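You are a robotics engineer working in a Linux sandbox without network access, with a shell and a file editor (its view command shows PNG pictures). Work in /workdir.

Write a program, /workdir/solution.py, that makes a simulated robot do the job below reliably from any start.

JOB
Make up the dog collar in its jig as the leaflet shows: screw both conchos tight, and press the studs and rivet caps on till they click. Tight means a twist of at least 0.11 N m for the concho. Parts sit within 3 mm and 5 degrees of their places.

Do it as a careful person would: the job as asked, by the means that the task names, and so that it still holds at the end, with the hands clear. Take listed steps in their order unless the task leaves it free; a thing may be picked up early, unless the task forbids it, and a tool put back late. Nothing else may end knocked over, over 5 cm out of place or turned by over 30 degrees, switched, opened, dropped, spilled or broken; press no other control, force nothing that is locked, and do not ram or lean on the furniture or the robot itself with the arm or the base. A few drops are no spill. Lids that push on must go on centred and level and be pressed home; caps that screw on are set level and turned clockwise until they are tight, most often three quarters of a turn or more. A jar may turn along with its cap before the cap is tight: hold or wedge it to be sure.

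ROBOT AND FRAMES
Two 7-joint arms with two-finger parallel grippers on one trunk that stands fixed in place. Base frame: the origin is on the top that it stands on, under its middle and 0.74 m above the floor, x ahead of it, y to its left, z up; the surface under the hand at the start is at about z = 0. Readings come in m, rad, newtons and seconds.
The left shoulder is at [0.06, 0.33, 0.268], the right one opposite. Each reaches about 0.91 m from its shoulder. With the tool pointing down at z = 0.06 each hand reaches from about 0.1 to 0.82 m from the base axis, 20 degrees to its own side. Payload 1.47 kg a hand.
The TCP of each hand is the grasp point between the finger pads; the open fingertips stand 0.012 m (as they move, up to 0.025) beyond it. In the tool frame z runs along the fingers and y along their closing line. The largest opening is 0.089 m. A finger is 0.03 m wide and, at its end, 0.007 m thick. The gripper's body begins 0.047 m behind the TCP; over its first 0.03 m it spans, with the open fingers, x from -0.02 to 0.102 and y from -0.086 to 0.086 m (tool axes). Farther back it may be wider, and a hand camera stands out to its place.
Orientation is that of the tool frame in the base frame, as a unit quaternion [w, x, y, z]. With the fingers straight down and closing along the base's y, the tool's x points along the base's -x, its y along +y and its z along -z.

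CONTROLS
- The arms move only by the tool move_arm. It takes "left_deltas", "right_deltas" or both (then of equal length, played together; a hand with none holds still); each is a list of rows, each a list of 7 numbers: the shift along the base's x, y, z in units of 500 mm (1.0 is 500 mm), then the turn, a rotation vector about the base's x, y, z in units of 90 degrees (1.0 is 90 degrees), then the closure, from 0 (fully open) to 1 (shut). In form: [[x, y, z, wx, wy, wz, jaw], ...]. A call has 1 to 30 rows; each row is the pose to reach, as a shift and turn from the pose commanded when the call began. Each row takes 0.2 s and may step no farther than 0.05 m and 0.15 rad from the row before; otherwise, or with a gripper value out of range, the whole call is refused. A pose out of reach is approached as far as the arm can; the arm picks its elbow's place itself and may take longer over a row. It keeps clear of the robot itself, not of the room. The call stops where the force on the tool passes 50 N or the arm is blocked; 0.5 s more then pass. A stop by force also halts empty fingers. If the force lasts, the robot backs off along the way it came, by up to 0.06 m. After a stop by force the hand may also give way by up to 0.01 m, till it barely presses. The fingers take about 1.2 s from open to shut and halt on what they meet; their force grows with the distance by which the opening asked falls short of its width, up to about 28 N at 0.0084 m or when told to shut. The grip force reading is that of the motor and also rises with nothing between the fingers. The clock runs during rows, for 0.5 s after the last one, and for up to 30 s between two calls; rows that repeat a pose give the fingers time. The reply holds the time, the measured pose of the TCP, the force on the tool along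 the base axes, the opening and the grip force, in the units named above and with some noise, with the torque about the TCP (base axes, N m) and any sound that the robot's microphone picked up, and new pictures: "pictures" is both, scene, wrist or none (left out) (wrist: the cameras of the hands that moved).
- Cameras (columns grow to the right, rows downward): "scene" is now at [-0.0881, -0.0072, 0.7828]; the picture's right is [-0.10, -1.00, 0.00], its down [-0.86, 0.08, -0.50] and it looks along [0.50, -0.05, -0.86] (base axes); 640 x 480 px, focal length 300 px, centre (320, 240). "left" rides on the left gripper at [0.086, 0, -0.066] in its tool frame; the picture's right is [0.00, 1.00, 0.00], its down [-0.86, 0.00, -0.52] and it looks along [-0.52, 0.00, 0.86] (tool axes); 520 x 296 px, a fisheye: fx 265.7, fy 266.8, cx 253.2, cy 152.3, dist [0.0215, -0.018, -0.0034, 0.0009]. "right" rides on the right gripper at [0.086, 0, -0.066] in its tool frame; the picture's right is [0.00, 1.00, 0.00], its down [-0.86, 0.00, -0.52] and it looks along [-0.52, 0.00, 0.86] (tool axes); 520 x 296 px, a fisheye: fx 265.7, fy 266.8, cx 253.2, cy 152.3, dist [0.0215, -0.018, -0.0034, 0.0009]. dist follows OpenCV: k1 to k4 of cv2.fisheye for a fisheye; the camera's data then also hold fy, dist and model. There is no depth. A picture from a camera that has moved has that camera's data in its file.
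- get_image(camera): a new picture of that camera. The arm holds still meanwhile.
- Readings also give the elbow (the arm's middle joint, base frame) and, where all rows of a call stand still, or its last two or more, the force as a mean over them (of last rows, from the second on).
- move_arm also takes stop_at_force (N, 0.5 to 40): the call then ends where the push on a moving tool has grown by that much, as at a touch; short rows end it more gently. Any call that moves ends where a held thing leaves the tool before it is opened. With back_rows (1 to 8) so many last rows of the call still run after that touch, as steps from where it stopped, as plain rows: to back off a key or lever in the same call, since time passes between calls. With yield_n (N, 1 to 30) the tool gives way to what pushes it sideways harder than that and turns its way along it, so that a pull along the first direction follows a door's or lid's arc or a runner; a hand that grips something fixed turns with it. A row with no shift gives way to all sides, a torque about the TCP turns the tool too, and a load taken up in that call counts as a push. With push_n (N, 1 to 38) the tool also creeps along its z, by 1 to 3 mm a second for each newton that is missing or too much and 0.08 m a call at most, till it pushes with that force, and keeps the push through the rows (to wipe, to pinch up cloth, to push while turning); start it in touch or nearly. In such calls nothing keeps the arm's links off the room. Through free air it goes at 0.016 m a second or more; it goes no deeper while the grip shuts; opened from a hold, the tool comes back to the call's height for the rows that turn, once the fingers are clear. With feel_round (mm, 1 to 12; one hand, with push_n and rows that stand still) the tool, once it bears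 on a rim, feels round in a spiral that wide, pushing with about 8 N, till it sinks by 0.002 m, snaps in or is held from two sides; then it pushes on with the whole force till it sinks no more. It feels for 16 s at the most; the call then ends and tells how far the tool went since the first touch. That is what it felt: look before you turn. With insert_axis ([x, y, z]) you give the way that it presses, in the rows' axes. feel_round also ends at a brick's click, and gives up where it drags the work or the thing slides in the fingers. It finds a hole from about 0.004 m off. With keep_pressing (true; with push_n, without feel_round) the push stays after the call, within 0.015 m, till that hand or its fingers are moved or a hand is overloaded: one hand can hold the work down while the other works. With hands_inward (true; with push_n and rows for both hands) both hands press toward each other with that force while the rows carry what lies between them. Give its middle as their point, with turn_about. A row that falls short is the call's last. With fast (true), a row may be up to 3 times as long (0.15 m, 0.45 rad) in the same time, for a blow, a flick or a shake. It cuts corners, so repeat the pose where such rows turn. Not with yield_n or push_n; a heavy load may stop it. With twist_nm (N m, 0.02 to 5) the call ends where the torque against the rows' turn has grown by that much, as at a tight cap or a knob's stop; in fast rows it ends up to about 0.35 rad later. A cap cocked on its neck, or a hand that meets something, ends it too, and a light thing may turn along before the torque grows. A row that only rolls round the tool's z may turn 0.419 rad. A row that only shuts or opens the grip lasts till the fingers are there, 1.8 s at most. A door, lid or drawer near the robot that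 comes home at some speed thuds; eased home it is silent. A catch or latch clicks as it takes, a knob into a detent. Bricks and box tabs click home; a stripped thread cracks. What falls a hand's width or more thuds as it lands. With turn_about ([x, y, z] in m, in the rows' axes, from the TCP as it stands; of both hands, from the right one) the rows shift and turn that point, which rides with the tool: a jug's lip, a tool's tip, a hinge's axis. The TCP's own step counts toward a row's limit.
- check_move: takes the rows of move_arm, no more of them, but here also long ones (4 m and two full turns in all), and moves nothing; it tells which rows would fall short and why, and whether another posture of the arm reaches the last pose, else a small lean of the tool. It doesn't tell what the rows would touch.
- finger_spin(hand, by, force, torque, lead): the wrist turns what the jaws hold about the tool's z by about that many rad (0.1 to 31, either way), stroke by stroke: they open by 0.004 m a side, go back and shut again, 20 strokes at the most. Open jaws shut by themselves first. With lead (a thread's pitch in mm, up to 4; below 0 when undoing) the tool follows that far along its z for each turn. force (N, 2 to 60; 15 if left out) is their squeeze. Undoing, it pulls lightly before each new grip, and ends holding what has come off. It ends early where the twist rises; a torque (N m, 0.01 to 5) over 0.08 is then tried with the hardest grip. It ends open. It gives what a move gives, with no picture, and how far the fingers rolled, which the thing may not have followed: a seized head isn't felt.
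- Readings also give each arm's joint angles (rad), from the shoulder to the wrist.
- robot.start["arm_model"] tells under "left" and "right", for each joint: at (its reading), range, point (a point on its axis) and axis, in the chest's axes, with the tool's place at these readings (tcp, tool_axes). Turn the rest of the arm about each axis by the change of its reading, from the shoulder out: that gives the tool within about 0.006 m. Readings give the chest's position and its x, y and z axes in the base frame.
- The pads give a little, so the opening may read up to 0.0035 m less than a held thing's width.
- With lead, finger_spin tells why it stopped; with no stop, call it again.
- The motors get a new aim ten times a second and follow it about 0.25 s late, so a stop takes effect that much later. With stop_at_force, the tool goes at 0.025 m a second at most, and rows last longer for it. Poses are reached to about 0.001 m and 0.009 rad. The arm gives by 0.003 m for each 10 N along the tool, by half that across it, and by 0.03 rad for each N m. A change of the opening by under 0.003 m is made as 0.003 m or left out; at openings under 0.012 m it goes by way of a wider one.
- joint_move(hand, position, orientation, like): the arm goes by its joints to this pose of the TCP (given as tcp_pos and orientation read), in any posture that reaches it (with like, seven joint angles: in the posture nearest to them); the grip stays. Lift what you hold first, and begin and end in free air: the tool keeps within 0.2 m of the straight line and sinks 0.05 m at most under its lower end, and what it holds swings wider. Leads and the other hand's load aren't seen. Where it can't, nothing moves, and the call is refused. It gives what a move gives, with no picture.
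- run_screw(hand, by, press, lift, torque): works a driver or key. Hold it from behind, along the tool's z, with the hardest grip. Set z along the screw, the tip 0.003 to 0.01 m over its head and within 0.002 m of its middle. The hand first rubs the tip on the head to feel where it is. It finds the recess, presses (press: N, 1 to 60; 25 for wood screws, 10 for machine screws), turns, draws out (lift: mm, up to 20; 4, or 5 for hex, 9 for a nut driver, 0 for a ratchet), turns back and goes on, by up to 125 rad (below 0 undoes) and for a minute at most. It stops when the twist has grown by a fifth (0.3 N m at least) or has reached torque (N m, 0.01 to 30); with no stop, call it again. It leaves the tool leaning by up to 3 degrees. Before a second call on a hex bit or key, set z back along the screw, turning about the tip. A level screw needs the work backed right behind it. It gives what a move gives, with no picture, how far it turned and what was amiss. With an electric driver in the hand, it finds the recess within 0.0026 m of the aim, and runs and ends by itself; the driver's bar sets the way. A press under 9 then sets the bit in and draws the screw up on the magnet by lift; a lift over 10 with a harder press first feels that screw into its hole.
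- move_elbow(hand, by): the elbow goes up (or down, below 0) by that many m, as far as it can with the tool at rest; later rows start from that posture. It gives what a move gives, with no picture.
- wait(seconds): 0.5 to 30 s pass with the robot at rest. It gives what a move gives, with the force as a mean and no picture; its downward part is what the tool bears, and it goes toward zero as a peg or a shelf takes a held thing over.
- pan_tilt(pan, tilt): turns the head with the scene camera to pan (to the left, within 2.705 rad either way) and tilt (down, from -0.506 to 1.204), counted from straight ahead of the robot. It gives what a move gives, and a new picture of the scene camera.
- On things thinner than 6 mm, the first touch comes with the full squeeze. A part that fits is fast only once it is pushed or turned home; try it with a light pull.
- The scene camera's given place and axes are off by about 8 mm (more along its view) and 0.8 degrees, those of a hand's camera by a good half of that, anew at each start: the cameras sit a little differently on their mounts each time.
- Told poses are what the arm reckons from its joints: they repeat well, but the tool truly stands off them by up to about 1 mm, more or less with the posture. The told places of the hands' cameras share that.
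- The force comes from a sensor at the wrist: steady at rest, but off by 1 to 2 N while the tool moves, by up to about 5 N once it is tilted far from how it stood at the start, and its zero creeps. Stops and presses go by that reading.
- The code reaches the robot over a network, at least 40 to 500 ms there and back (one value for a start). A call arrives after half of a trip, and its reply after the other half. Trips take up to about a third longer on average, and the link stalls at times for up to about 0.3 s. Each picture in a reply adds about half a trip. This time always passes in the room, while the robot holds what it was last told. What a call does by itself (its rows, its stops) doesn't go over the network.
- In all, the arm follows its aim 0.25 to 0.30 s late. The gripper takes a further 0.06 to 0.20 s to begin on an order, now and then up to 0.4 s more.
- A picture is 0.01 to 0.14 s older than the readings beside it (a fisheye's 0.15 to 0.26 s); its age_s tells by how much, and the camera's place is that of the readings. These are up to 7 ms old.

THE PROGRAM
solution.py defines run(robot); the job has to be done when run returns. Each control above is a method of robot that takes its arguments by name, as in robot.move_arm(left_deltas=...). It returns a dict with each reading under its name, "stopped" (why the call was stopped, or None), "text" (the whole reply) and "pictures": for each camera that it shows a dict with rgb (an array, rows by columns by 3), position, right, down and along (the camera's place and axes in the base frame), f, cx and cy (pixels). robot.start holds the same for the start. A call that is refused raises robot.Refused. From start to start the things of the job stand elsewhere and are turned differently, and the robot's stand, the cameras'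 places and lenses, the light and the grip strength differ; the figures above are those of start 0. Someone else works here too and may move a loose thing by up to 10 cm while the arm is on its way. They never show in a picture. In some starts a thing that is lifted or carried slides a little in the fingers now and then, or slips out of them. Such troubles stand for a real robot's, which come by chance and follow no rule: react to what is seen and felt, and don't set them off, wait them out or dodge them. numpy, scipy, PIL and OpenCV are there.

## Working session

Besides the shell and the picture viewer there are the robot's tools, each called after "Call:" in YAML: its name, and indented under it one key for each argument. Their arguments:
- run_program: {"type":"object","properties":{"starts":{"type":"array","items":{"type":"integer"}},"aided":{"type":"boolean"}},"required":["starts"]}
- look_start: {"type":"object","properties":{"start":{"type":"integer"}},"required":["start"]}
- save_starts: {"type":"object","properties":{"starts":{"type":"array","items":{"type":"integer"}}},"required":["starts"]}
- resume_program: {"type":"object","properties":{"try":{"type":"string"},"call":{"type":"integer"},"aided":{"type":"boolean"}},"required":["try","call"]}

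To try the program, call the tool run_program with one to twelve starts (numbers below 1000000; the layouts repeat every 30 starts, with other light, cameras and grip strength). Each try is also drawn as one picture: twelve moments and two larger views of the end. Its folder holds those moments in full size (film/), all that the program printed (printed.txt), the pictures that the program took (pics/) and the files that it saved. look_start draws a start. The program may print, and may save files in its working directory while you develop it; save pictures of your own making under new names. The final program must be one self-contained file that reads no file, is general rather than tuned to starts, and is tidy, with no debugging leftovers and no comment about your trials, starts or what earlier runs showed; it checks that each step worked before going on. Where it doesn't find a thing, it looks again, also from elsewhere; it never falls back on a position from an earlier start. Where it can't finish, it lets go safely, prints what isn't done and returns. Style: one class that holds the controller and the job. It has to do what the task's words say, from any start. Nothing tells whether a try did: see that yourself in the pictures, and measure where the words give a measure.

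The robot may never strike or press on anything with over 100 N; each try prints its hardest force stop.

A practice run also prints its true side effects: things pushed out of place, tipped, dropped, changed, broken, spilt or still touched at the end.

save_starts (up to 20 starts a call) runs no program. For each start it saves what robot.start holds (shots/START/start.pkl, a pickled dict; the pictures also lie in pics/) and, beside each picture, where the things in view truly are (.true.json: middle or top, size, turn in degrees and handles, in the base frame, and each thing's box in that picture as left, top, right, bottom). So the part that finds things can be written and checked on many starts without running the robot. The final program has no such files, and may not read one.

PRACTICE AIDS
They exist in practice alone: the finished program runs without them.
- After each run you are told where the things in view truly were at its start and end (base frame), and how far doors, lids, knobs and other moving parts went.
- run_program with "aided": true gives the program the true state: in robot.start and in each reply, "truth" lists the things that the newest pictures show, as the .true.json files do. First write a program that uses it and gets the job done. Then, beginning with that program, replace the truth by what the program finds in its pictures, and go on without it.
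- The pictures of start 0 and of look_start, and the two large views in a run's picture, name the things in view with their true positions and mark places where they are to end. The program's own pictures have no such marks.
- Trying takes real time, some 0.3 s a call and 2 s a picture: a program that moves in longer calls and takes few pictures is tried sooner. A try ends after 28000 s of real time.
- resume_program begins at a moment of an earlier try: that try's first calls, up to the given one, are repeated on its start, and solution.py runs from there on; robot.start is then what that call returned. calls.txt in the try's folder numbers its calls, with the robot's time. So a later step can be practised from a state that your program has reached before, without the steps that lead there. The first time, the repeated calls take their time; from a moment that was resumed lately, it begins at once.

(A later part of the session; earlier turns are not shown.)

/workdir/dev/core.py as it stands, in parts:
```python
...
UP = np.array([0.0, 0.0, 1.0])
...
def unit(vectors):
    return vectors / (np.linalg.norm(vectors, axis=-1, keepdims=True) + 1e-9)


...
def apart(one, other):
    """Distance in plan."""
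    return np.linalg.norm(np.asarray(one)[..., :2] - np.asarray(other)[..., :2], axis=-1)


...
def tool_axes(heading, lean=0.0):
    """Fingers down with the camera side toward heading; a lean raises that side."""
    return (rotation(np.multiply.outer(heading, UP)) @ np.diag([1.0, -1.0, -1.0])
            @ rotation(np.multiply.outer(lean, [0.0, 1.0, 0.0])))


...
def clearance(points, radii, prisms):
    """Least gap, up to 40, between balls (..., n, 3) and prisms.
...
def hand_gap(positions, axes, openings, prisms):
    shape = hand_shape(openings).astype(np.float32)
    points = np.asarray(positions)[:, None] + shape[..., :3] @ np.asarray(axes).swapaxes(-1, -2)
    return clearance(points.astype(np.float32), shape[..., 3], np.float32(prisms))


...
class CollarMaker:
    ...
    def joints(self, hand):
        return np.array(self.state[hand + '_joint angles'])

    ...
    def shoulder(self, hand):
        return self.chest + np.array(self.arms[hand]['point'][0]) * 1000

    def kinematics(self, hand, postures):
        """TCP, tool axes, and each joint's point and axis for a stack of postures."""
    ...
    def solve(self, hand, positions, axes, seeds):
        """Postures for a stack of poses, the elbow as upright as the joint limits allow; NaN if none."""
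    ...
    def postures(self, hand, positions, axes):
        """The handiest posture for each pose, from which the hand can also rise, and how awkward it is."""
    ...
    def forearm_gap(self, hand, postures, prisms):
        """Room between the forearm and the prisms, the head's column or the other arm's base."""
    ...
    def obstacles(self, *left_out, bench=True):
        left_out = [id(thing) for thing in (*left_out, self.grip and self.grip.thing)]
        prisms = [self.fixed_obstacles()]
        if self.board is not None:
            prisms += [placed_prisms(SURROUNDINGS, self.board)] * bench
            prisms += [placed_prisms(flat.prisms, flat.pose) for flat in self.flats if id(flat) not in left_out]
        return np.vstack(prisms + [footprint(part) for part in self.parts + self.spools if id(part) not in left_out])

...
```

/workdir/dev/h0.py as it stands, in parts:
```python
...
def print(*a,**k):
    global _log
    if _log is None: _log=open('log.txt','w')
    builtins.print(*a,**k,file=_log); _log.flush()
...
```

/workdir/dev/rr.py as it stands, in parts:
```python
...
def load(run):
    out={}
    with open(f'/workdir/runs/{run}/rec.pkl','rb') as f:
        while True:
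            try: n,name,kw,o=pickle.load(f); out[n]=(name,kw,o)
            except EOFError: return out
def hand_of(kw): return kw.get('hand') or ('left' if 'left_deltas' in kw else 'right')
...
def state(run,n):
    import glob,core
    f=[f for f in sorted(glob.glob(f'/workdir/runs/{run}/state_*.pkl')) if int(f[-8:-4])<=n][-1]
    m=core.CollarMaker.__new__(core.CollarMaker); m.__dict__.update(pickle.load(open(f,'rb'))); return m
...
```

```bash
cd /workdir; for s in runs/029_*; do echo "#### $s"; grep -E "found|SETBACK|holds|GAVE|DEV [AS]|END|Trace|felt" $s/log.txt | grep -v "DEV DROP" | sed -E 's/ +/ /g; s/margin //; s/direct //; s/ aim.*//' | cut -c1-150 | head -70; done
```

```text
#### runs/029_start120
 holds strap [ 0.2 0. 18.7] w 33 sink 2.5 lean 0.0 9.0 True [0.0, 0.0, -1.0]
 felt 61 True calls 2
 holds plate [-0.1 -0. 13.5] w 73 sink 2.5 lean 0.0 9.0 True [0.0, 0.0, -1.0]
 found 89 plate [292.1 22.4 22.1] [ 1.7 0.5 -0.3] TRUE [293. 22. 22.] tilt 0 yaw -88.0 err [-0.9 0.4 0.1]
 holds plate [-0. 0. 13.7] w 73 sink 2.5 lean 0.0 9.0 True [-0.0, -0.0, -1.0]
 found 111 plate [264.7 -4.9 18. ] [ -0.2 0.3 -30.7] TRUE [265. -5. 18.] tilt 29 yaw -90.0 err [-0.3 0.1 0. ]
 holds plate [-10.5 -0. 15.9] w 73 sink -0.3 lean 0.25 9.0 True [0.71, -0.0, -0.71]
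 found 134 plate [217.2 -41.7 25.6] [-0. 0. 27.1] TRUE [217. -42. 26.] tilt 28 yaw -90.0 err [ 0.2 0.3 -0.4]
 holds plate [-8.7 0. 13.5] w 73 sink 2.5 lean 0.0 9.0 True [0.46, 0.0, -0.89]
 found 156 plate [217.2 -41.7 25.5] [-0.1 0. 29.3] TRUE [217. -42. 26.] tilt 28 yaw -90.0 err [ 0.2 0.3 -0.5]
 holds plate [ 8.6 -0. 13.6] w 73 sink 2.5 lean 0.0 9.0 True [-0.49, -0.0, -0.87]
 felt 172 True calls 5
 holds rosette [-0.2 -0. 19.2] w 36 sink 2.5 lean 0.0 9.0 True [0.0, 0.0, -1.0]
 found 200 rosette [ 280.4 -154.5 24. ] [ 1.3 -11.9 -32.4] TRUE [ 281. -155. 23.] tilt 35 yaw -96.0 err [-0.6 0.5 1. ]
 holds rosette [-9. -0. 20.4] w 36 sink 1.2 lean 0.0 9.0 True [-0.0, 0.0, -1.0]
 found 225 rosette [232.2 41.4 20.7] [-1.1 0.5 22.1] TRUE [232. 41. 19.] tilt 19 yaw -89.0 err [0.2 0.4 1.7]
 holds rosette [-11.2 0. 21.9] w 36 sink -0.3 lean 0.25 9.0 True [0.25, -0.0, -0.97]
 found 248 rosette [232. 41. 20.4] [-0.4 -0.2 19.9] TRUE [232. 41. 19.] tilt 19 yaw -90.0 err [0. 0. 1.4]
 holds rosette [10.4 0. 22. ] w 36 sink -0.3 lean -0.25 9.0 True [-0.25, -0.0, -0.97]
 found 271 rosette [227.6 50.1 22.5] [-4.1 0.2 28.2] TRUE [227. 50. 21.] tilt 27 yaw -81.0 err [0.6 0.1 1.5]
 holds rosette [-12.3 0. 21.9] w 36 sink -0.3 lean 0.25 9.0 True [0.25, 0.0, -0.97]
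 felt 291 True calls 8
 holds rosette [-0.1 -0. 19.6] w 36 sink 2.5 lean 0.0 9.0 True [0.0, 0.0, -1.0]
 found 319 rosette [ 231.4 -147.6 20.3] [-10.3 -3.5 20.5] TRUE [ 231. -148. 20.] tilt 20 yaw -85.0 err [0.4 0.4 0.3]
 holds rosette [10.9 -0. 22.2] w 36 sink -0.3 lean -0.25 9.0 True [-0.25, 0.0, -0.97]
 found 342 rosette [ 232. -139. 20.] [-13.3 -4.8 21.5] TRUE [ 232. -139. 19.] tilt 20 yaw -69.0 err [0. 0. 1.]
 holds rosette [-10.6 -0. 21.8] w 36 sink -0.3 lean 0.25 9.0 True [0.25, 0.0, -0.97]
 found 365 rosette [ 226.1 -138.4 22.6] [-13.5 -8.3 30.5] TRUE [ 226. -139. 22.] tilt 30 yaw -69.0 err [0.1 0.6 0.6]
 holds rosette [-10.5 -0. 22.1] w 36 sink -0.3 lean 0.25 9.0 True [0.25, 0.0, -0.97]
 found 388 rosette [ 226.5 -145.1 22.9] [-34. -16.5 24.4] TRUE [ 226. -145. 22.] tilt 28 yaw -97.0 err [ 0.5 -0.1 0.9]
 holds rosette [-11. 0. 22.3] w 36 sink -0.3 lean 0.25 9.0 True [0.25, -0.0, -0.97]
 felt 403 True calls 2
 holds tab [14.1 -0. 19.2] w 22 sink 2.5 lean 0.0 9.0 True [0.0, 0.0, -1.0]
 found 436 tab [344.8 201.5 20.7] [ -2.9 -0.3 -33. ] TRUE [340. 201. 30.] tilt 31 yaw -93.0 err [ 4.8 0.5 -9.3]
 REFUSED 438 joint_move it found no way there; nothing moved
 REFUSED 439 joint_move it found no way there; nothing moved
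 REFUSED 441 joint_move it found no way there; nothing moved
 REFUSED 443 joint_move it found no way there; nothing moved
!! SETBACK 443 lay take_flat take_flat travel no clear route for the right arm
 found 453 tab [344.8 201.1 20.8] [ -2.9 -0.4 -33. ] TRUE [340. 201. 30.] tilt 31 yaw -93.0 err [ 4.8 0.1 -9.2]
 REFUSED 454 joint_move it found no way there; nothing moved
 REFUSED 456 joint_move it found no way there; nothing moved
 REFUSED 457 joint_move it found no way there; nothing moved
 REFUSED 459 joint_move it found no way there; nothing moved
!! SETBACK 459 lay take_flat take_flat travel no clear route for the right arm
 found 469 tab [218.2 153.2 19.9] [-180.7 -0.8 -18.4] TRUE [340. 201. 30.] tilt 31 yaw -93.0 err [-121.8 -47.8 -10.1]
!! SETBACK 469 lay take_flat take_flat plan_flat choose no hand can get there
 REFUSED 472 joint_move it found no way there; nothing moved
 REFUSED 474 joint_move it found no way there; nothing moved
 REFUSED 475 joint_move it found no way there; nothing moved
 REFUSED 477 joint_move it found no way there; nothing moved
 found 477 tab [218.2 153.2 19.9] [-180.7 -0.8 -18.4] TRUE [340. 201. 30.] tilt 31 yaw -93.0 err [-121.8 -47.8 -10.1]
!! SETBACK 477 lay find_flat find_flat look_at travel no clear route for the right arm
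 found 490 tab [344.8 201.3 20.8] [ -2.8 -0.3 -32.4] TRUE [340. 201. 30.] tilt 31 yaw -93.0 err [ 4.8 0.3 -9.2]
 holds tab [-9.9 -0. 21.2] w 40 sink -0.3 lean 0.25 9.0 True [0.73, 0.0, -0.68]
 found 529 tab [345.7 196.8 20.9] [ 0.8 -0.3 -31.8] TRUE [340. 196. 30.] tilt 31 yaw -90.0 err [ 5.7 0.8 -9.1]
 holds tab [-9.3 -0. 21.3] w 40 sink -0.3 lean 0.25 9.0 True [0.72, 0.0, -0.69]
 found 552 tab [341.7 188.4 16. ] [7.1 0. 0. ] TRUE [342. 188. 27.] tilt 0 yaw -83.0 err [ -0.3 0.4 -11. ]
 holds tab [10.4 -0. 21. ] w 40 sink -0.3 lean -0.25 9.0 True [-0.25, 0.0, -0.97]
 found 575 tab [318.9 168.2 16. ] [5.4 0. 0. ] TRUE [319. 168. 27.] tilt 0 yaw -85.0 err [ -0.1 0.2 -11. ]
 holds tab [-2.4 0. 25.4] w 22 sink -0.3 lean -0.25 9.0 True [-0.25, 0.0, -0.97]
 felt 589 True calls 2
END 597 1112.5 253.047826238
#### runs/029_start124
 holds strap [ 0.2 0. 19.1] w 33 sink 2.5 lean 0.0 9.0 True [0.0, 0.0, -1.0]
 felt 61 True calls 2
 holds plate [-0.1 0. 13.3] w 73 sink 2.5 lean 0.0 9.0 True [0.0, 0.0, -1.0]
 found 89 plate [293.1 24.9 15.7] [ 8.5 -0. 16.4] TRUE [293. 25. 15.] tilt 13 yaw -82.0 err [ 0.1 -0.1 0.7]
 holds plate [-12.1 -0. 15.8] w 73 sink -0.3 lean 0.25 9.0 True [0.25, -0.0, -0.97]
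 found 112 plate [295.9 22.9 15.5] [ 9.8 0.4 14.4] TRUE [296. 23. 15.] tilt 11 yaw -80.0 err [-0.1 -0.1 0.5]
 holds plate [11.3 0. 16.4] w 73 sink -0.3 lean -0.25 9.0 True [-0.25, -0.0, -0.97]
 found 135 plate [276.9 7.9 21.4] [ 2.1 0.9 21.1] TRUE [277. 8. 21.] tilt 20 yaw -88.0 err [-0.1 -0.1 0.4]
!! SETBACK 142 lay take_flat take_flat close_on close_on the fingers did not close on the part as planned
 found 153 plate [304.9 -6.7 14. ] [-12.8 0. 0. ] TRUE [305. -7. 13.] tilt 0 yaw -103.0 err [-0.1 0.3 1. ]
 holds plate [12. -0. 16.9] w 73 sink -0.3 lean -0.25 9.0 True [-0.25, 0.0, -0.97]
 found 176 plate [276.2 4.5 22. ] [-2.4 0. 0. ] TRUE [276. 5. 21.] tilt 0 yaw -93.0 err [ 0.2 -0.5 1. ]
 holds plate [12.3 0. 23.5] w 22 sink -0.3 lean -0.25 9.0 True [-0.25, 0.0, -0.97]
 felt 190 True calls 2
 holds rosette [-0.1 0. 19.6] w 36 sink 2.5 lean 0.0 9.0 True [0.0, 0.0, -1.0]
 found 218 rosette [258.2 84.5 26.7] [-4.9 17.3 -3.5] TRUE [258. 85. 25.] tilt 15 yaw -89.0 err [ 0.2 -0.5 1.7]
 holds rosette [-1.4 -0. 19.3] w 36 sink 1.2 lean 0.0 9.0 True [-0.3, -0.06, -0.95]
 found 240 rosette [276.4 100.8 23. ] [ 6.1 4.6 29.8] TRUE [276. 101. 22.] tilt 30 yaw -84.0 err [ 0.4 -0.2 1. ]
 holds rosette [-11.3 0. 22. ] w 36 sink -0.3 lean 0.25 9.0 True [0.25, -0.0, -0.97]
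 found 263 rosette [276.6 97.2 22.9] [21.1 13. 27.1] TRUE [276. 97. 22.] tilt 29 yaw -90.0 err [0.6 0.2 0.9]
 holds rosette [-10.9 -0. 22.1] w 36 sink -0.3 lean 0.25 9.0 True [0.25, 0.0, -0.97]
 found 286 rosette [278. 103. 22.5] [15.7 10.8 27. ] TRUE [277. 103. 22.] tilt 28 yaw -87.0 err [ 1. -0. 0.5]
 holds rosette [-11.1 -0. 22.4] w 36 sink -0.3 lean 0.25 9.0 True [0.25, 0.0, -0.97]
 felt 301 True calls 2
 holds rosette [ 0.3 -0. 19.5] w 36 sink 2.5 lean 0.0 9.0 True [0.0, 0.0, -1.0]
 found 329 rosette [ 282.3 -100. 20.8] [-1.3 2.1 20.9] TRUE [ 281. -100. 20.] tilt 20 yaw -89.0 err [1.3 0. 0.8]
 holds rosette [-11.8 -0. 21.8] w 36 sink -0.3 lean 0.25 9.0 True [0.25, -0.0, -0.97]
 found 352 rosette [281.1 -95.3 20.7] [-4.3 -0.4 20.1] TRUE [281. -95. 20.] tilt 21 yaw -90.0 err [ 0.1 -0.3 0.7]
 holds rosette [-11.7 -0. 21.9] w 36 sink -0.3 lean 0.25 9.0 True [0.25, 0.0, -0.97]
 found 375 rosette [284.8 -97. 20.2] [-2.8 0.4 20.9] TRUE [284. -97. 19.] tilt 18 yaw -72.0 err [0.8 0. 1.2]
 holds rosette [-11.3 0. 22.2] w 36 sink -0.3 lean 0.25 9.0 True [0.25, 0.0, -0.97]
 found 398 rosette [277.3 -87.8 22.5] [17.7 9.8 28.7] TRUE [276. -88. 22.] tilt 29 yaw -65.0 err [1.3 0.2 0.5]
 holds rosette [-11.4 -0. 21.6] w 36 sink -0.3 lean 0.25 9.0 True [0.25, 0.0, -0.97]
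 felt 412 True calls 2
 holds tab [14.4 0. 19.2] w 22 sink 2.5 lean 0.0 9.0 True [0.0, 0.0, -1.0]
 found 440 tab [422.5 258.2 9.7] [ 0.1 -1.7 85.9] TRUE [382. 253. 27.] tilt 0 yaw -86.0 err [ 40.5 5.2 -17.3]
!! SETBACK 440 lay take_flat take_flat plan_flat choose no hand can get there
 found 453 tab [382.1 253.6 16. ] [4.8 0. 0. ] TRUE [382. 253. 27.] tilt 0 yaw -86.0 err [ 0.1 0.6 -11. ]
 holds tab [10.7 -0. 21.3] w 40 sink -0.3 lean -0.25 9.0 True [-0.25, 0.0, -0.97]
 found 476 tab [318.5 219.1 16. ] [3.5 0. 0. ] TRUE [319. 219. 27.] tilt 0 yaw -86.0 err [ -0.5 0.1 -11. ]
 holds tab [ 1.9 -0. 25.2] w 22 sink -0.3 lean 0.25 9.0 True [0.25, 0.0, -0.97]
 found 509 tab [313. 204. 16.] [-355. 0. 0.] TRUE [313. 204. 27.] tilt 0 yaw -85.0 err [ 0. -0. -11.]
 holds tab [-2.5 0. 25.5] w 22 sink -0.3 lean -0.25 9.0 True [-0.25, 0.0, -0.97]
 found 532 tab [277.4 186. 22.3] [ 1.3 -0.2 22. ] TRUE [281. 186. 33.] tilt 19 yaw -89.0 err [ -3.6 -0. -10.7]
 holds tab [11. 0. 20.5] w 40 sink -0.3 lean -0.25 9.0 True [-0.25, -0.0, -0.97]
 felt 558 True calls 14
END 566 1130.5 231.87129744
#### runs/029_start127
 holds strap [ 0. 0. 19.] w 33 sink 2.5 lean 0.0 9.0 True [0.0, 0.0, -1.0]
 felt 62 True calls 2
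 holds plate [-0.3 0. 13.7] w 73 sink 2.5 lean 0.0 9.0 True [0.0, 0.0, -1.0]
 found 90 plate [261.2 -62.5 14. ] [0.4 0. 0. ] TRUE [261. -62. 13.] tilt 0 yaw -90.0 err [ 0.2 -0.5 1. ]
 holds plate [11.4 -0. 24.2] w 22 sink -0.3 lean -0.25 9.0 True [-0.25, 0.0, -0.97]
 found 123 plate [ 252.4 -111.5 14. ] [-0.1 0. 0. ] TRUE [ 252. -111. 13.] tilt 0 yaw -90.0 err [ 0.4 -0.5 1. ]
 holds plate [11.6 0. 24.1] w 22 sink -0.3 lean -0.25 5.0 True [-0.25, 0.0, -0.97]
 found 146 plate [ 246.5 -102.9 15.7] [12.1 2.3 5.1] TRUE [ 246. -103. 16.] tilt 8 yaw -78.0 err [ 0.5 0.1 -0.3]
 holds plate [-11.6 -0. 16.2] w 73 sink -0.3 lean 0.25 9.0 True [0.25, 0.0, -0.97]
 found 172 plate [ 241. -102.2 16.9] [ 5.1 0.4 14.5] TRUE [ 241. -103. 16.] tilt 13 yaw -85.0 err [0. 0.8 0.9]
 holds plate [ 8.8 0. 13.5] w 73 sink 2.5 lean 0.0 9.0 True [-0.25, -0.01, -0.97]
 felt 185 True calls 2
 holds rosette [ 0.1 -0. 19.2] w 36 sink 2.5 lean 0.0 9.0 True [0.0, 0.0, -1.0]
 found 213 rosette [ 258.3 -128.1 15. ] [0.1 0. 0. ] TRUE [ 258. -129. 14.] tilt 0 yaw -90.0 err [0.3 0.9 1. ]
 holds rosette [-11.4 0. 22. ] w 36 sink -0.3 lean 0.25 9.0 True [0.25, 0.0, -0.97]
 found 236 rosette [234.8 -59. 20.4] [-0.7 -1.1 21.7] TRUE [234. -60. 19.] tilt 18 yaw -83.0 err [0.8 1. 1.4]
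 holds rosette [-11.1 -0. 21.4] w 36 sink -0.3 lean 0.25 9.0 True [0.25, 0.0, -0.97]
 found 259 rosette [231. -30.4 20.7] [-5.9 -2.8 21.7] TRUE [230. -31. 19.] tilt 20 yaw -75.0 err [1. 0.6 1.7]
 holds rosette [11.1 -0. 22. ] w 36 sink -0.3 lean -0.25 9.0 True [-0.25, 0.0, -0.97]
 found 282 rosette [232.4 -15.8 20.6] [-13.7 -5.6 20.9] TRUE [231. -16. 19.] tilt 19 yaw -73.0 err [1.4 0.2 1.6]
 holds rosette [12. 0. 21.5] w 36 sink -0.3 lean -0.25 9.0 True [-0.25, -0.0, -0.97]
 felt 296 True calls 2
 holds rosette [-0.2 0. 19. ] w 36 sink 2.5 lean 0.0 9.0 True [0.0, 0.0, -1.0]
 found 324 rosette [ 250.2 -229.6 15. ] [-2.3 0. 0. ] TRUE [ 250. -230. 14.] tilt 0 yaw -90.0 err [0.2 0.4 1. ]
 holds rosette [11.5 -0. 21.9] w 36 sink -0.3 lean -0.25 9.0 True [-0.25, 0.0, -0.97]
 found 347 rosette [ 210.5 -198.8 28.1] [-41.9 19.5 11.3] TRUE [ 210. -199. 27.] tilt 21 yaw -124.0 err [0.5 0.2 1.1]
 holds rosette [ 9.4 -0. 19.3] w 36 sink 2.5 lean 0.0 9.0 True [-0.0, -0.0, -1.0]
 found 369 rosette [ 188.2 -197.7 20.6] [-57.9 18.8 -11.8] TRUE [ 188. -198. 19.] tilt 20 yaw -106.0 err [0.2 0.3 1.6]
 holds rosette [11.6 -0. 21.5] w 36 sink -0.3 lean -0.25 9.0 True [-0.25, -0.0, -0.97]
 found 400 rosette [ 193. -191. 22.5] [-57.6 24.9 -15. ] TRUE [ 193. -191. 21.] tilt 28 yaw -104.0 err [-0. 0. 1.5]
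 holds rosette [-10.7 -0. 21.6] w 36 sink -0.3 lean 0.25 9.0 True [0.25, 0.0, -0.97]
!! SETBACK 413 lay seat_flat seat_flat travel no clear route for the right arm
!! GAVE UP rosette
!! GAVE UP tab
END 419 833.2 270.267825699
#### runs/029_start139
 holds strap [-0.3 -0. 19. ] w 33 sink 2.5 lean 0.0 9.0 True [0.0, 0.0, -1.0]
 felt 61 True calls 2
 holds plate [-0.2 0. 13.4] w 73 sink 2.5 lean 0.0 9.0 True [0.0, 0.0, -1.0]
 found 89 plate [284.4 109.7 23. ] [-0.7 0. 0. ] TRUE [285. 109. 22.] tilt 0 yaw -91.0 err [-0.6 0.7 1. ]
 holds plate [ 0.1 0. 13.8] w 73 sink 2.5 lean 0.0 9.0 True [0.0, 0.0, -1.0]
 found 111 plate [285.7 111.4 23. ] [-1.1 0. 0. ] TRUE [286. 111. 22.] tilt 0 yaw -91.0 err [-0.3 0.4 1. ]
 holds plate [-0.1 0. 13.3] w 73 sink 2.5 lean 0.0 9.0 True [0.0, 0.0, -1.0]
 found 133 plate [282.8 105.7 23. ] [-0.4 0. 0. ] TRUE [283. 106. 22.] tilt 0 yaw -90.0 err [-0.2 -0.3 1. ]
 holds plate [-0.5 0. 13.4] w 73 sink 2.5 lean 0.0 9.0 True [0.0, 0.0, -1.0]
 found 155 plate [264.2 101.9 18.2] [ 2.1 0.2 -31.2] TRUE [265. 102. 18.] tilt 29 yaw -88.0 err [-0.8 -0.1 0.2]
 holds plate [-10.7 0. 16.4] w 73 sink -0.3 lean 0.25 9.0 True [0.71, -0.0, -0.7]
 felt 170 True calls 2
 holds rosette [-0.1 -0. 18.9] w 36 sink 2.5 lean 0.0 9.0 True [0.0, 0.0, -1.0]
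 found 198 rosette [220.9 132. 23. ] [1.1 0. 0. ] TRUE [221. 132. 21.] tilt 0 yaw -77.0 err [-0.1 -0. 2. ]
!! SETBACK 206 lay take_flat take_flat close_on close_on the fingers did not close on the part as planned
 found 217 rosette [213.4 135.1 23. ] [7. 0. 0.] TRUE [214. 135. 21.] tilt 0 yaw -63.0 err [-0.6 0.1 2. ]
 holds rosette [11.3 0. 22.3] w 36 sink -0.3 lean -0.25 9.0 True [-0.25, 0.0, -0.97]
 found 240 rosette [233.2 145.6 20.3] [-0.9 0.7 20. ] TRUE [233. 145. 19.] tilt 19 yaw -49.0 err [0.2 0.6 1.3]
 holds rosette [-11.2 0. 22.2] w 36 sink -0.3 lean 0.25 9.0 True [0.25, 0.0, -0.97]
 found 263 rosette [231. 143.4 20.9] [13. 6.6 22. ] TRUE [231. 143. 20.] tilt 21 yaw -39.0 err [0. 0.4 0.9]
 holds rosette [-11.1 -0. 21.9] w 36 sink -0.3 lean 0.25 9.0 True [0.25, 0.0, -0.97]
 found 286 rosette [230.9 152.3 21.3] [ 6.8 3.6 22.8] TRUE [231. 152. 20.] tilt 21 yaw -43.0 err [-0.1 0.3 1.3]
 holds rosette [-11.8 -0. 21.5] w 36 sink -0.3 lean 0.25 9.0 True [0.25, 0.0, -0.97]
 felt 301 True calls 2
 holds rosette [-0.3 0. 19.6] w 36 sink 2.5 lean 0.0 9.0 True [0.0, 0.0, -1.0]
 found 329 rosette [ 257.9 -107.7 15. ] [5.5 0. 0. ] TRUE [ 258. -108. 14.] tilt 0 yaw -91.0 err [-0.1 0.3 1. ]
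!! SETBACK 336 lay take_flat take_flat close_on close_on the fingers did not close on the part as planned
 found 347 rosette [ 257.1 -107.9 15. ] [8.7 0. 0. ] TRUE [ 257. -108. 14.] tilt 0 yaw -96.0 err [0.1 0.1 1. ]
 holds rosette [11.2 0. 22.5] w 36 sink -0.3 lean -0.25 9.0 True [-0.25, 0.0, -0.97]
 found 373 rosette [ 260.1 -100.3 15. ] [13.3 0. 0. ] TRUE [ 260. -100. 14.] tilt 0 yaw -106.0 err [ 0.1 -0.3 1. ]
 holds rosette [-10.9 0. 22.8] w 36 sink -0.3 lean 0.25 9.0 True [0.25, 0.0, -0.97]
 found 396 rosette [232.1 -60.3 20.7] [-4.7 -1.9 22.6] TRUE [231. -60. 20.] tilt 21 yaw -108.0 err [ 1.1 -0.3 0.7]
 holds rosette [-10.9 0. 21.7] w 36 sink -0.3 lean 0.25 5.0 True [0.25, -0.0, -0.97]
 found 419 rosette [237.9 -58.2 19.5] [-12.3 -4.7 18.9] TRUE [237. -58. 18.] tilt 16 yaw -119.0 err [ 0.9 -0.2 1.5]
 holds rosette [-11.1 -0. 22. ] w 36 sink -0.3 lean 0.25 9.0 True [0.25, -0.0, -0.97]
 felt 433 True calls 2
 holds tab [14. -0. 19.1] w 22 sink 2.5 lean 0.0 9.0 True [0.0, 0.0, -1.0]
 found 465 tab [236.8 242. 19.7] [-2.7 -2.3 25.2] TRUE [241. 242. 30.] tilt 22 yaw -93.0 err [ -4.2 -0. -10.3]
 holds tab [-10.6 0. 21.3] w 40 sink -0.3 lean 0.25 5.0 True [0.25, 0.0, -0.97]
 found 488 tab [237.5 240.7 19.5] [-2.4 -1.3 23.7] TRUE [241. 240. 30.] tilt 21 yaw -92.0 err [ -3.5 0.7 -10.5]
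 holds tab [10.3 0. 20.9] w 40 sink -0.3 lean -0.25 5.0 True [-0.25, 0.0, -0.97]
 REFUSED 504 joint_move it found no way there; nothing moved
 REFUSED 505 joint_move it found no way there; nothing moved
 REFUSED 506 joint_move it found no way there; nothing moved
 REFUSED 508 joint_move it found no way there; nothing moved
 found 508 tab [223.4 228.2 26.5] [-0.8 0. 0. ] TRUE [225. 229. 34.] tilt 0 yaw -88.0 err [-1.6 -0.8 -7.5]
!! SETBACK 508 lay find_flat find_flat look_at travel no clear route for the right arm
 found 521 tab [225.3 229.1 22.5] [ 2.2 -1.6 2.3] TRUE [225. 229. 34.] tilt 0 yaw -88.0 err [ 0.3 0.1 -11.5]
!! SETBACK 521 lay take_flat take_flat plan_flat choose no hand can get there
 found 534 tab [225.1 229.3 23. ] [ 2.2 -0.6 4.7] TRUE [225. 229. 34.] tilt 0 yaw -88.0 err [ 0.1 0.3 -11. ]
 holds tab [-25.1 0. 18. ] w 22 sink -0.3 lean 0.25 9.0 True [0.25, -0.0, -0.97]
 found 563 tab [223.9 223.3 24. ] [5.3 0. 0. ] TRUE [224. 223. 34.] tilt 0 yaw -84.0 err [ -0.1 0.3 -10. ]
 holds tab [-11.5 -0. 20.6] w 40 sink -0.3 lean 0.25 9.0 True [0.25, 0.0, -0.97]
 felt 577 True calls 2
END 587 1256.3 248.49637071
```

```bash
cd /workdir; cat dev/jm.py | head -20; dev/py rr.py 029_start127 400-419 | cut -c1-200; cat > dev/q.py <<'E'
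import sys; from rr import *
R=load(sys.argv[1])
for r in sys.argv[2:]:
    a,b=map(int,r.split('-'))
    for n in range(a,b+1):
        if n not in R: continue
        name,kw,o=R[n]; h=hand_of(kw)
        if name=='joint_move': print(n,h,'to',np.round(np.array(kw['position'])*1000).tolist(),np.round(kw['like'],2).tolist(),'REFUSED' if 'refused' in o else np.round(o[h+'_joint angles'],2).tolist())
        elif n==b or n==a: print(n,h,name,np.round(o[h+'_joint angles'],2).tolist())
E
dev/py q.py 029_start127 398-419; echo; dev/py q.py 029_start120 434-480; echo; dev/py q.py 029_start139 496-510; grep -n "passed\|50 N\|force on the tool p" runs/029_start139/log.txt | cut -c1-250
```

```text
from rr import *
from core import *
np.set_printoptions(precision=2,suppress=True,linewidth=200)
run=sys.argv[1]; R=load(run); m=state(run,200)
for r in sys.argv[2:]:
    a,b=map(int,r.split('-'))
    for n in range(a,b+1):
        name,kw,o=R[n]
        if name=='joint_move':
            h=kw['hand']; q=np.array(kw['like']); tcp,T,pts,_=m.kinematics(h,q[None])
            print(n,h[0],tcp[0].round(),q,'hd',int(np.degrees(np.arctan2(T[0,1,0],T[0,0,0]))),'lean',int(np.degrees(np.arcsin(T[0,2,0]))),'wrist',pts[0,5].round(),'REFUSED'*('refused' in o))
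        elif 'out of reach' in o['text']: print(n,[l for l in o['text'].split('\n') if 'reach' in l],o['left_joint angles'],o['right_joint angles'])
    print()
400 761.1 l move_ 2r[0. 0. 0.] {'pictures': 'wrist'} p[212.5 -162.1  88. ] F[0.7 -0.4 0.1] w88.8 g0.0 
401 769.8 l joint  p[442. 265. 215.7] F[0.7 -0.4 -0.1] w88.8 g0.0 
402 771.8 l joint  p[218. 522.1 250.8] F[0.8 -0.3 0.1] w88.8 g0.1 
403 774.2 r joint  p[219.6 -520.9 250.3] F[0.7 -0.2 0.6] w88.8 g0.0 
404 776.7 r joint  p[394.8 -108.8 160.1] F[0.4 0. 0.4] w88.8 g0.1 
405 779.9 r joint  p[185.8 -193.3  91.9] F[0.8 -0.2 0.5] w88.8 g0.1 
406 781.0 r move_ 2r[0. 0. 0.] {'pictures': 'wrist'} p[185.8 -193.3  91.9] F[0.8 -0.2 0.4] w88.8 g0.0 
407 782.7 r move_ 5r[-0.4 -0.3 -10. ] p[184.8 -193.5  82.1] F[0.7 -0.2 0.6] w44.6 g0.0 
408 783.9 r move_ 3r[0.  0. -22.] p[184.8 -194.3  59.7] F[0.7 -0.2 0.6] w44.6 g0.1 
409 785.7 r move_ 6r[0.2  0. -14.2] {'stop_at_force': 7} p[185.1 -194.2  45.3] F[0.6 -0.4 0.6] w44.6 g0.1 
410 787.7 r move_ 1r[0. 0. 0.] p[185.1 -194.2  45.3] F[0.6 -0.5 0.7] w36.0 g27.2 
411 788.5 r move_ 1r[0. 0. 0.] p[185.1 -194.2  45.3] F[0.7 -0.4 0.5] w36.0 g27.1 
412 789.5 r move_ 2r[-0.2 -0.  9.2] p[184.9 -194.2  54.3] F[0.7 -0.1 0.6] w36.0 g26.5 
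413 790.4 r move_ 1r[0.  0. 17.5] p[184.8 -194.3  71.7] F[0.6 -0.4 0.6] w36.0 g26.7 
414 822.5 r move_ 9r[0.  0. -42.3] {'stop_at_force': 5} p[185. -194.1  45.1] F[0.5 0. 0.7] w36.0 g26.5 stopped in row 8 (right hand): the force on the tool changed by as muc
415 824.1 r move_ 4r[0. 0. 0.] p[185. -194.1  45. ] F[0.7 -0.2 0.5] w44.9 g0.0 
416 825.3 r move_ 3r[0.  0. 54.9] p[184.9 -194.3 100.2] F[0.4 0.2 0.4] w44.9 g0.0 
417 828.1 r joint  p[350.1 -115.8 200. ] F[0.7 -0.1 0.1] w44.9 g0.0 
418 830.7 r joint  p[218. -522.  250.5] F[0.1 -0.1 0.4] w44.9 g0.1 
419 833.2 r joint  p[-332. -687.8 364.9] F[1.1 0.6 1. ] w44.9 g0.1 

398 left move_arm [1.2, 0.38, 0.05, 1.98, -0.03, 0.79, -1.34]
399 left to [212.0, -162.0, 88.0] [1.27, 0.33, -0.0, 2.04, -0.0, 0.77, 2.32] [1.3, 0.34, -0.03, 2.04, 0.01, 0.77, 2.31]
401 left to [442.0, 265.0, 215.0] [0.18, -0.26, -0.02, 2.35, 0.01, 1.05, 2.31] [0.17, -0.26, -0.0, 2.35, 0.01, 1.05, 2.3]
402 left to [219.0, 522.0, 250.0] [-0.88, -0.82, 0.0, 2.64, 0.0, 1.32, 2.31] [-0.9, -0.82, 0.01, 2.64, 0.01, 1.32, 2.3]
403 right to [219.0, -522.0, 250.0] [-0.88, -0.82, 0.0, 2.64, 0.0, 1.32, 0.45] [-0.86, -0.83, -0.01, 2.64, -0.01, 1.32, 0.46]
404 right to [394.0, -109.0, 160.0] [0.61, -0.36, -0.0, 2.79, 1.13, 0.25, 0.27] [0.61, -0.36, 0.0, 2.79, 1.14, 0.25, 0.26]
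405 right to [186.0, -194.0, 92.0] [2.09, 0.1, 0.0, 2.94, 2.27, -0.81, 0.08] [2.0, 0.09, 0.09, 2.95, 2.26, -0.81, 0.09]
417 right to [350.0, -116.0, 200.0] [0.64, -0.71, 0.0, 2.98, 0.65, 0.3, 0.56] [0.62, -0.71, 0.02, 2.97, 0.68, 0.31, 0.55]
418 right to [219.0, -522.0, 250.0] [-0.88, -0.82, 0.0, 2.64, 0.0, 1.32, 0.04] [-0.86, -0.82, -0.02, 2.64, -0.01, 1.32, 0.05]
419 right to [-331.0, -688.0, 366.0] [-2.4, 0.2, 0.0, 1.4, 0.0, 1.54, 0.05] [-2.33, 0.2, -0.09, 1.4, 0.02, 1.54, 0.03]

434 right move_arm [1.07, 0.42, -0.0, 1.91, -0.0, 0.82, 2.12]
435 right to [321.0, 159.0, 88.0] [1.08, 0.45, -0.0, 1.87, 0.0, 0.83, -1.54] [1.04, 0.45, 0.05, 1.87, -0.03, 0.83, -1.52]
437 right to [330.0, 160.0, 120.0] [1.21, 0.43, -0.0, 1.82, -0.52, 0.96, 0.25] [1.2, 0.43, 0.01, 1.82, -0.52, 0.97, 0.26]
438 right to [337.0, 202.0, 89.0] [1.32, 0.57, 0.0, 1.82, -1.11, 0.93, 2.16] REFUSED
439 right to [337.0, 202.0, 120.0] [1.33, 0.51, -0.0, 1.83, -1.07, 0.96, 2.1] REFUSED
440 right to [322.0, 159.0, 120.0] [1.08, 0.4, -0.0, 1.84, -0.0, 0.9, -1.54] [1.04, 0.4, 0.04, 1.84, -0.02, 0.91, -1.52]
441 right to [337.0, 202.0, 89.0] [1.32, 0.57, 0.0, 1.82, -1.11, 0.93, 2.16] REFUSED
442 right to [322.0, 159.0, 120.0] [1.08, 0.4, -0.0, 1.84, -0.0, 0.9, -1.54] [1.04, 0.4, 0.04, 1.84, -0.02, 0.91, -1.52]
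443 right to [337.0, 202.0, 120.0] [1.33, 0.51, -0.0, 1.83, -1.07, 0.96, 2.1] REFUSED
444 right to [380.0, 151.0, 171.0] [0.98, 0.41, -0.0, 1.67, 0.0, 1.06, -2.16] [0.98, 0.41, 0.01, 1.67, -0.0, 1.06, -2.15]
446 right to [375.0, 219.0, 171.0] [1.05, 0.61, 0.0, 1.36, 0.0, 1.18, 0.53] [1.06, 0.62, -0.02, 1.35, 0.02, 1.18, 0.52]
448 right to [371.0, 160.0, 88.0] [1.0, 0.52, -0.0, 1.75, 0.0, 0.87, 0.48] [1.02, 0.52, -0.02, 1.74, 0.02, 0.88, 0.47]
450 right to [351.0, 142.0, 88.0] [1.02, 0.45, -0.0, 1.87, 0.0, 0.83, -1.6] [0.99, 0.44, 0.04, 1.87, -0.02, 0.82, -1.58]
452 right to [320.0, 148.0, 88.0] [1.07, 0.42, 0.0, 1.92, 0.0, 0.81, 2.12] [1.08, 0.42, -0.01, 1.92, 0.0, 0.81, 2.12]
454 right to [337.0, 202.0, 89.0] [1.32, 0.57, 0.0, 1.82, -1.11, 0.94, 2.16] REFUSED
455 right to [329.0, 153.0, 120.0] [1.2, 0.42, -0.0, 1.85, -0.51, 0.96, 2.08] [1.21, 0.42, -0.0, 1.84, -0.51, 0.96, 2.08]
456 right to [337.0, 202.0, 89.0] [1.32, 0.57, 0.0, 1.82, -1.11, 0.94, 2.16] REFUSED
457 right to [337.0, 202.0, 120.0] [1.33, 0.51, -0.0, 1.83, -1.07, 0.96, 2.1] REFUSED
458 right to [320.0, 147.0, 120.0] [1.07, 0.36, -0.0, 1.89, -0.0, 0.89, 2.12] [1.02, 0.36, 0.05, 1.89, -0.02, 0.89, 2.13]
459 right to [337.0, 202.0, 89.0] [1.32, 0.57, 0.0, 1.82, -1.11, 0.94, 2.16] REFUSED
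460 right to [345.0, 201.0, 171.0] [1.08, 0.5, -0.0, 1.54, 0.0, 1.11, 1.6] [1.06, 0.5, 0.02, 1.54, -0.01, 1.11, 1.6]
462 right to [310.0, 151.0, 171.0] [1.09, 0.29, 0.0, 1.84, 0.0, 1.01, -2.05] [1.07, 0.29, 0.02, 1.84, -0.0, 1.01, -2.05]
464 right to [231.0, 153.0, 88.0] [1.23, 0.33, -0.0, 2.05, 0.0, 0.76, -2.43] [1.18, 0.33, 0.05, 2.05, -0.03, 0.76, -2.42]
466 right to [231.0, 118.0, 88.0] [1.21, 0.24, 0.0, 2.18, 0.0, 0.72, -0.36] [1.18, 0.23, 0.02, 2.19, -0.01, 0.72, -0.36]
468 right to [266.0, 203.0, 88.0] [1.2, 0.5, 0.0, 1.79, 0.0, 0.86, 1.2] [1.19, 0.5, 0.01, 1.78, -0.01, 0.86, 1.21]
470 right to [253.0, 153.0, 170.0] [1.19, 0.22, -0.0, 1.93, 0.0, 0.98, 1.19] [1.18, 0.22, 0.02, 1.93, -0.0, 0.99, 1.2]
472 right to [218.0, 153.0, 170.0] [1.25, 0.19, -0.0, 1.98, 0.0, 0.97, -1.36] REFUSED
473 right to [236.0, 154.0, 170.0] [1.22, 0.21, 0.0, 1.96, -0.0, 0.98, -0.09] [1.14, 0.2, 0.09, 1.96, -0.02, 0.98, -0.07]
474 right to [218.0, 153.0, 170.0] [1.25, 0.19, -0.0, 1.98, 0.0, 0.97, -1.36] REFUSED
475 right to [218.0, 153.0, 170.0] [1.25, 0.19, -0.0, 1.98, 0.0, 0.97, -1.36] REFUSED
476 right to [253.0, 153.0, 170.0] [1.19, 0.23, 0.0, 1.93, -0.0, 0.99, 1.19] [1.2, 0.23, -0.01, 1.93, 0.01, 0.99, 1.19]
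477 right to [218.0, 153.0, 170.0] [1.25, 0.19, -0.0, 1.98, 0.0, 0.97, -1.36] REFUSED
478 right to [440.0, -270.0, 249.0] [0.16, -0.3, -0.01, 2.28, 0.0, 1.15, 1.19] [0.15, -0.3, 0.0, 2.29, 0.01, 1.15, 1.18]
479 right to [218.0, -522.0, 250.0] [-0.88, -0.82, -0.0, 2.64, 0.0, 1.32, 1.19] [-0.88, -0.82, -0.01, 2.64, 0.0, 1.32, 1.19]
480 right to [-331.0, -689.0, 366.0] [-2.4, 0.2, -0.0, 1.4, -0.0, 1.54, 1.19] [-2.33, 0.2, -0.08, 1.4, 0.01, 1.54, 1.18]

496 right move_arm [1.03, 0.92, 0.03, 1.23, 0.55, 1.38, 0.87]
502 right to [258.0, 228.0, 177.0] [1.23, 0.45, 0.0, 1.58, -0.0, 1.1, 1.23] [1.21, 0.45, 0.02, 1.58, -0.01, 1.1, 1.23]
504 right to [223.0, 228.0, 177.0] [1.29, 0.42, -0.0, 1.64, -0.0, 1.09, -1.86] REFUSED
505 right to [241.0, 229.0, 176.0] [1.26, 0.44, 0.0, 1.61, -0.0, 1.1, -0.31] REFUSED
506 right to [223.0, 228.0, 177.0] [1.29, 0.42, 0.0, 1.64, -0.0, 1.09, -1.86] REFUSED
507 right to [258.0, 229.0, 176.0] [1.23, 0.46, -0.0, 1.58, -0.0, 1.1, 1.23] [1.22, 0.45, 0.02, 1.58, -0.01, 1.1, 1.24]
508 right to [223.0, 228.0, 177.0] [1.29, 0.42, -0.0, 1.64, -0.0, 1.09, -1.86] REFUSED
509 right to [476.0, -257.0, 272.0] [0.17, -0.18, 0.01, 2.11, -0.01, 1.21, 1.24] [0.17, -0.18, 0.01, 2.11, -0.0, 1.21, 1.24]
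510 right to [219.0, -522.0, 250.0] [-0.88, -0.82, -0.0, 2.64, 0.0, 1.32, 1.24] [-0.88, -0.82, -0.0, 2.64, 0.0, 1.32, 1.24]
156:   . 335 move_arm [ 253.3 -108.4   43.1] [0.4, 0.3, 0.0] stops so far: 1, the hardest at 50 N | stopped in row 1 (right hand): the force on the tool passed its limit at 50 N (the readings are from after the stop); the commanded pose is now the me
```

```bash
cd /workdir; dev/py rr.py 029_start139 331-337 201-207 349-355| cut -c1-220; dev/py rr.py 029_start124 137-143 | cut -c1-220; grep -n "closed 336\|closed 206\|closed 35[345]" runs/029_start139/log.txt;  grep -n "closed 142" runs/029_start124/log.txt; cat dev/replay.py | head -40
```

```text
331 707.8 r move_ 2r[0. 0. 0.] {'pictures': 'wrist'} p[251.5 -108.7  84.5] F[0.5 -0.6 -0.4] w88.7 g0.0 
332 709.9 r move_ 5r[-0.3 -0. -10. ] p[251.9 -108.5  74.4] F[0.2 -0.5 -0.6] w45.0 g0.1 
333 711.3 r move_ 3r[0.  0. -22.] p[251.8 -108.9  53.1] F[0.1 -0.3 -0.4] w45.0 g0.1 
334 713.3 r move_ 6r[0.  0.4 -14.2] {'stop_at_force': 7} p[252.2 -108.1  38.9] F[0.3 -0.5 -0.2] w45.0 g0.0 
335 715.5 r move_ 1r[0. 0. 0.] p[253.3 -108.4  43.1] F[0.4 0.3 0. ] w26.4 g0.1 stops so far: 1, the hardest at 50 N | stopped in row 1 (right hand): the force on the tool passed its limit 
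336 717.3 r move_ 3r[0. 0. 0.] p[252.2 -109.2  42.6] F[0.5 -0.6 -0.5] w43.1 g0.1 stops so far: 1, the hardest at 50 N
337 718.6 r move_ 2r[0.  0. 41.9] p[252.1 -109.6  84.9] F[-0.2 -0.3 -0.3] w43.1 g0.0 stops so far: 1, the hardest at 50 N

201 442.0 r move_ 5r[0.1  0.2 -10. ] p[217.2 127.7 82.6] F[0.3 -0.2 -0.2] w45.0 g0.1 
202 443.4 r move_ 3r[0.  0. -22.] p[217.1 128.4 60.5] F[0.3 -0.1 0.2] w45.0 g0.1 
203 445.5 r move_ 6r[-0.1 -0.3 -14.2] {'stop_at_force': 7} p[216.8 127.5 46.6] F[0.2 -0.2 -0.2] w45.0 g0.1 
204 446.9 r move_ 1r[0. 0. 0.] p[217.3 127.9 47.9] F[0.1 -1.1 2.8] w33.5 g17.1 
205 449.0 r move_ 1r[0. 0. 0.] p[218.6 128.1 50.1] F[0.6 -0.3 -0.3] w0.0 g22.5 stopped in row 1 (right hand): the held thing left the tool; the comma
206 451.2 r move_ 3r[0. 0. 0.] p[218.6 128.3 50.3] F[-0.2 -1.8 -0.6] w43.7 g0.1 
207 452.4 r move_ 2r[0.  0. 34.9] p[218.6 129.  85.8] F[-0.1 0.2 -0.1] w44.0 g0.0 

349 750.9 r joint  p[-330.9 -688.5 365.4] F[0.3 -0.3 -0.2] w88.7 g0.0 stops so far: 1, the hardest at 50 N
350 753.6 l joint  p[435.9 299.5 201.7] F[0.2 -0.2 -0.5] w88.7 g0.1 stops so far: 1, the hardest at 50 N
351 756.2 l joint  p[262.2 -108.9  84.7] F[0. -0.1 -0.4] w88.7 g0.1 stops so far: 1, the hardest at 50 N
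352 757.5 l move_ 2r[0. 0. 0.] {'pictures': 'wrist'} p[262.7 -108.7  84.8] F[0. -0.2 -0.4] w88.7 g0.1 stops so far: 1, the hardest at 50 N
353 759.5 l move_ 5r[0.  0.1 -10. ] p[262.6 -108.3  74.5] F[-0.1 -0.1 -0.2] w44.3 g0.2 stops so far: 1, the hardest at 50 N
354 761.0 l move_ 3r[0.  0. -22.] p[262.9 -108.  52.7] F[0. -0.2 -0.4] w44.3 g0.1 stops so far: 1, the hardest at 50 N
355 763.0 l move_ 6r[0.1 -0.3 -14.2] {'stop_at_force': 7} p[262.8 -108.9  38.6] F[-0.1 -0.1 -0.4] w44.3 g0.1 stops so far: 1, the hardest at 50 N

137 309.1 r move_ 2r[0. 0. 0.] {'pictures': 'wrist'} p[284.5 13.1 91.6] F[0.4 0.4 0.2] w88.7 g0.0 
138 311.1 r move_ 5r[-0.2  0. -10. ] p[284.4 13.4 82.2] F[0.2 0.4 0.2] w30.5 g0.0 
139 312.4 r move_ 3r[0.  0. -22.] p[284.8 13.7 59.1] F[0.3 0.5 0.1] w30.5 g0.1 
140 314.4 r move_ 6r[-0.1 -0.2 -14.2] {'stop_at_force': 7} p[284.9 13.3 46.9] F[1.2 0.1 2.8] w30.5 g0.2 
141 315.8 r move_ 1r[0. 0. 0.] p[286.1 13.3 45.9] F[3.2 0.5 0.8] w16.0 g1.3 
142 317.6 r move_ 3r[0. 0. 0.] p[284.4 13.3 45.8] F[-0.3 0.6 0.3] w30.0 g0.2 
143 318.7 r move_ 2r[0.  0. 39.4] p[284.6 13.2 85. ] F[0.2 0.4 0.2] w30.0 g0.0 

96: closed 206 right aim [217.  128.   47.8] at [218.6 128.3  50.3] x [0.67, 0.7, -0.25] width 43.7 for 35.5
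157: closed 336 right aim [ 251.8 -108.3   39.8] at [ 252.2 -109.2   42.6] x [-0.96, -0.09, 0.25] width 43.1 for 35.5
63: closed 142 right aim [284.7  13.5  46.8] at [284.4  13.3  45.8] x [-0.05, -0.97, -0.25] width 30.0 for 22.0
"""dev: replay a record's replies through the present code: replay.py RUN from to"""
from rr import *
import core,wrap,time,resource,cProfile,pstats,os
class Refused(Exception): pass
class Fake:
    Refused=Refused
    def __init__(s,R,n,last): s.R=R; s.n=n; s.last=last; s.start=s.out(n); s.truth=[]; s.forces=[]
    def out(s,n):
        o=dict(s.R[n][2])
        if 'refused' in o: raise Refused(o['refused'])
        if n and o.get('pictures'): o['pictures']={c:dict(p,rgb=cv2.imread(p['file'])[...,::-1]) for c,p in o['pictures'].items()}
        if o.get('truth') and o.get('pictures'): s.truth=o['truth']
        return o
    def __getattr__(s,name):
        def call(**kw):
            s.n+=1
            if s.n>s.last or s.n not in s.R: raise SystemExit
            if s.R[s.n][0]!=name: print('DIVERGED',s.n,name,s.R[s.n][0]); raise SystemExit
            return s.out(s.n)
        return call
def replay(run,a,b):
    R=with_pics(run); os.makedirs('/tmp/rp',exist_ok=True); os.chdir('/tmp/rp')
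    wrap.LOG[0]=sys.stdout; wrap.CFG.clear(); wrap.spy('fit_drawings'); wrap.spy('fit_mount')
    r=Fake(R,a,b)
    if a:
        m=wrap.Dev.__new__(wrap.Dev); m.__dict__.update(pickle.load(open(f'/workdir/runs/{run}/state_{a:04d}.pkl','rb'))); m.robot=r; m.state=r.start; m.resumed=True; m.faults=(RuntimeError,Refused)
    else: m=wrap.Dev(r)
    try: m.run()
    except SystemExit: pass
    return m
if __name__=='__main__':
    p=cProfile.Profile(); p.enable()
    replay(sys.argv[1],int(sys.argv[2]),int(sys.argv[3]))
    p.disable()
    if len(sys.argv)>4: pstats.Stats(p).sort_stats('cumtime').print_stats(int(sys.argv[4]))
    print('cpu',time.process_time(),'MB',resource.getrusage(0).ru_maxrss/1024)
```

```bash
cd /workdir; ls runs/029_start127/state_04*; cat > dev/t_route.py <<'E'
from rr import *
from core import *
np.set_printoptions(precision=2,suppress=True,linewidth=200)
run='029_start127'; R=load(run); m=state(run,413); m.state=R[413][2]; m.barred=[]
print(m.hand,m.grip.centre,m.joints('right'),m.aim[0])
hand='right'; prisms=m.obstacles()
pos=np.array([210,-189,50.]); ax=m.aim[1]
def gaps(P):
    tcp,tool,_,_=m.kinematics(hand,P)
    return np.c_[tcp,hand_gap(tcp,tool,36.,prisms),m.forearm_gap(hand,P,prisms),clearance(tcp[:,None]+m.grip.load@tool.swapaxes(1,2),3.0,prisms)]
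print(gaps(m.joints(hand)[None]))
for hd in range(0,360,45):
  q,c=m.postures(hand,[[210,-189,62]],tool_axes(np.radians([hd]),0.25)); print(hd,q,c)
posture=m.postures(hand,[[330,-189,62]],tool_axes(np.radians([0]),0.25))[0][0]
seeds=np.array([m.joints(hand),posture,(m.joints(hand)+posture)/2])
for height, reach, limit in ((120, 680, 900), (200, 560, 350), (300, 480, 330)):
    places, tools, _, _ = m.kinematics(hand, seeds)
    outward = (places - m.shoulder(hand)) * [1, 1, 0]
    places += unit(outward) * np.clip(apart(outward, 0 * UP), 300, reach)[:, None] - outward
    places[:, 0], places[:, 2] = np.minimum(places[:, 0], limit), np.maximum(places[:, 2], height)
    raised = m.solve(hand, places, tools, seeds); print(places,raised,sep='\n')
    first,last,middle=raised
    for vias in ([], [middle], [last], [first], [first, last], [first, middle, last]):
        corners=np.array([m.joints(hand),*vias,posture])
        if np.isnan(corners).any(): continue
        G=gaps(np.vstack([np.linspace(a,b,30) for a,b in zip(corners,corners[1:])])); print(len(vias),G[:,3:].min(0),G[G[:,3:].min(1).argmin(),:3])
E
dev/py t_route.py
```

```text
ls: cannot access 'runs/029_start127/state_04*': No such file or directory
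Traceback (most recent call last):
  File "/workdir/dev/t_route.py", line 5, in <module>
    print(m.hand,m.grip.centre,m.joints('right'),m.aim[0])
                 ^^^^^^^^^^^^^
AttributeError: 'NoneType' object has no attribute 'centre'
```

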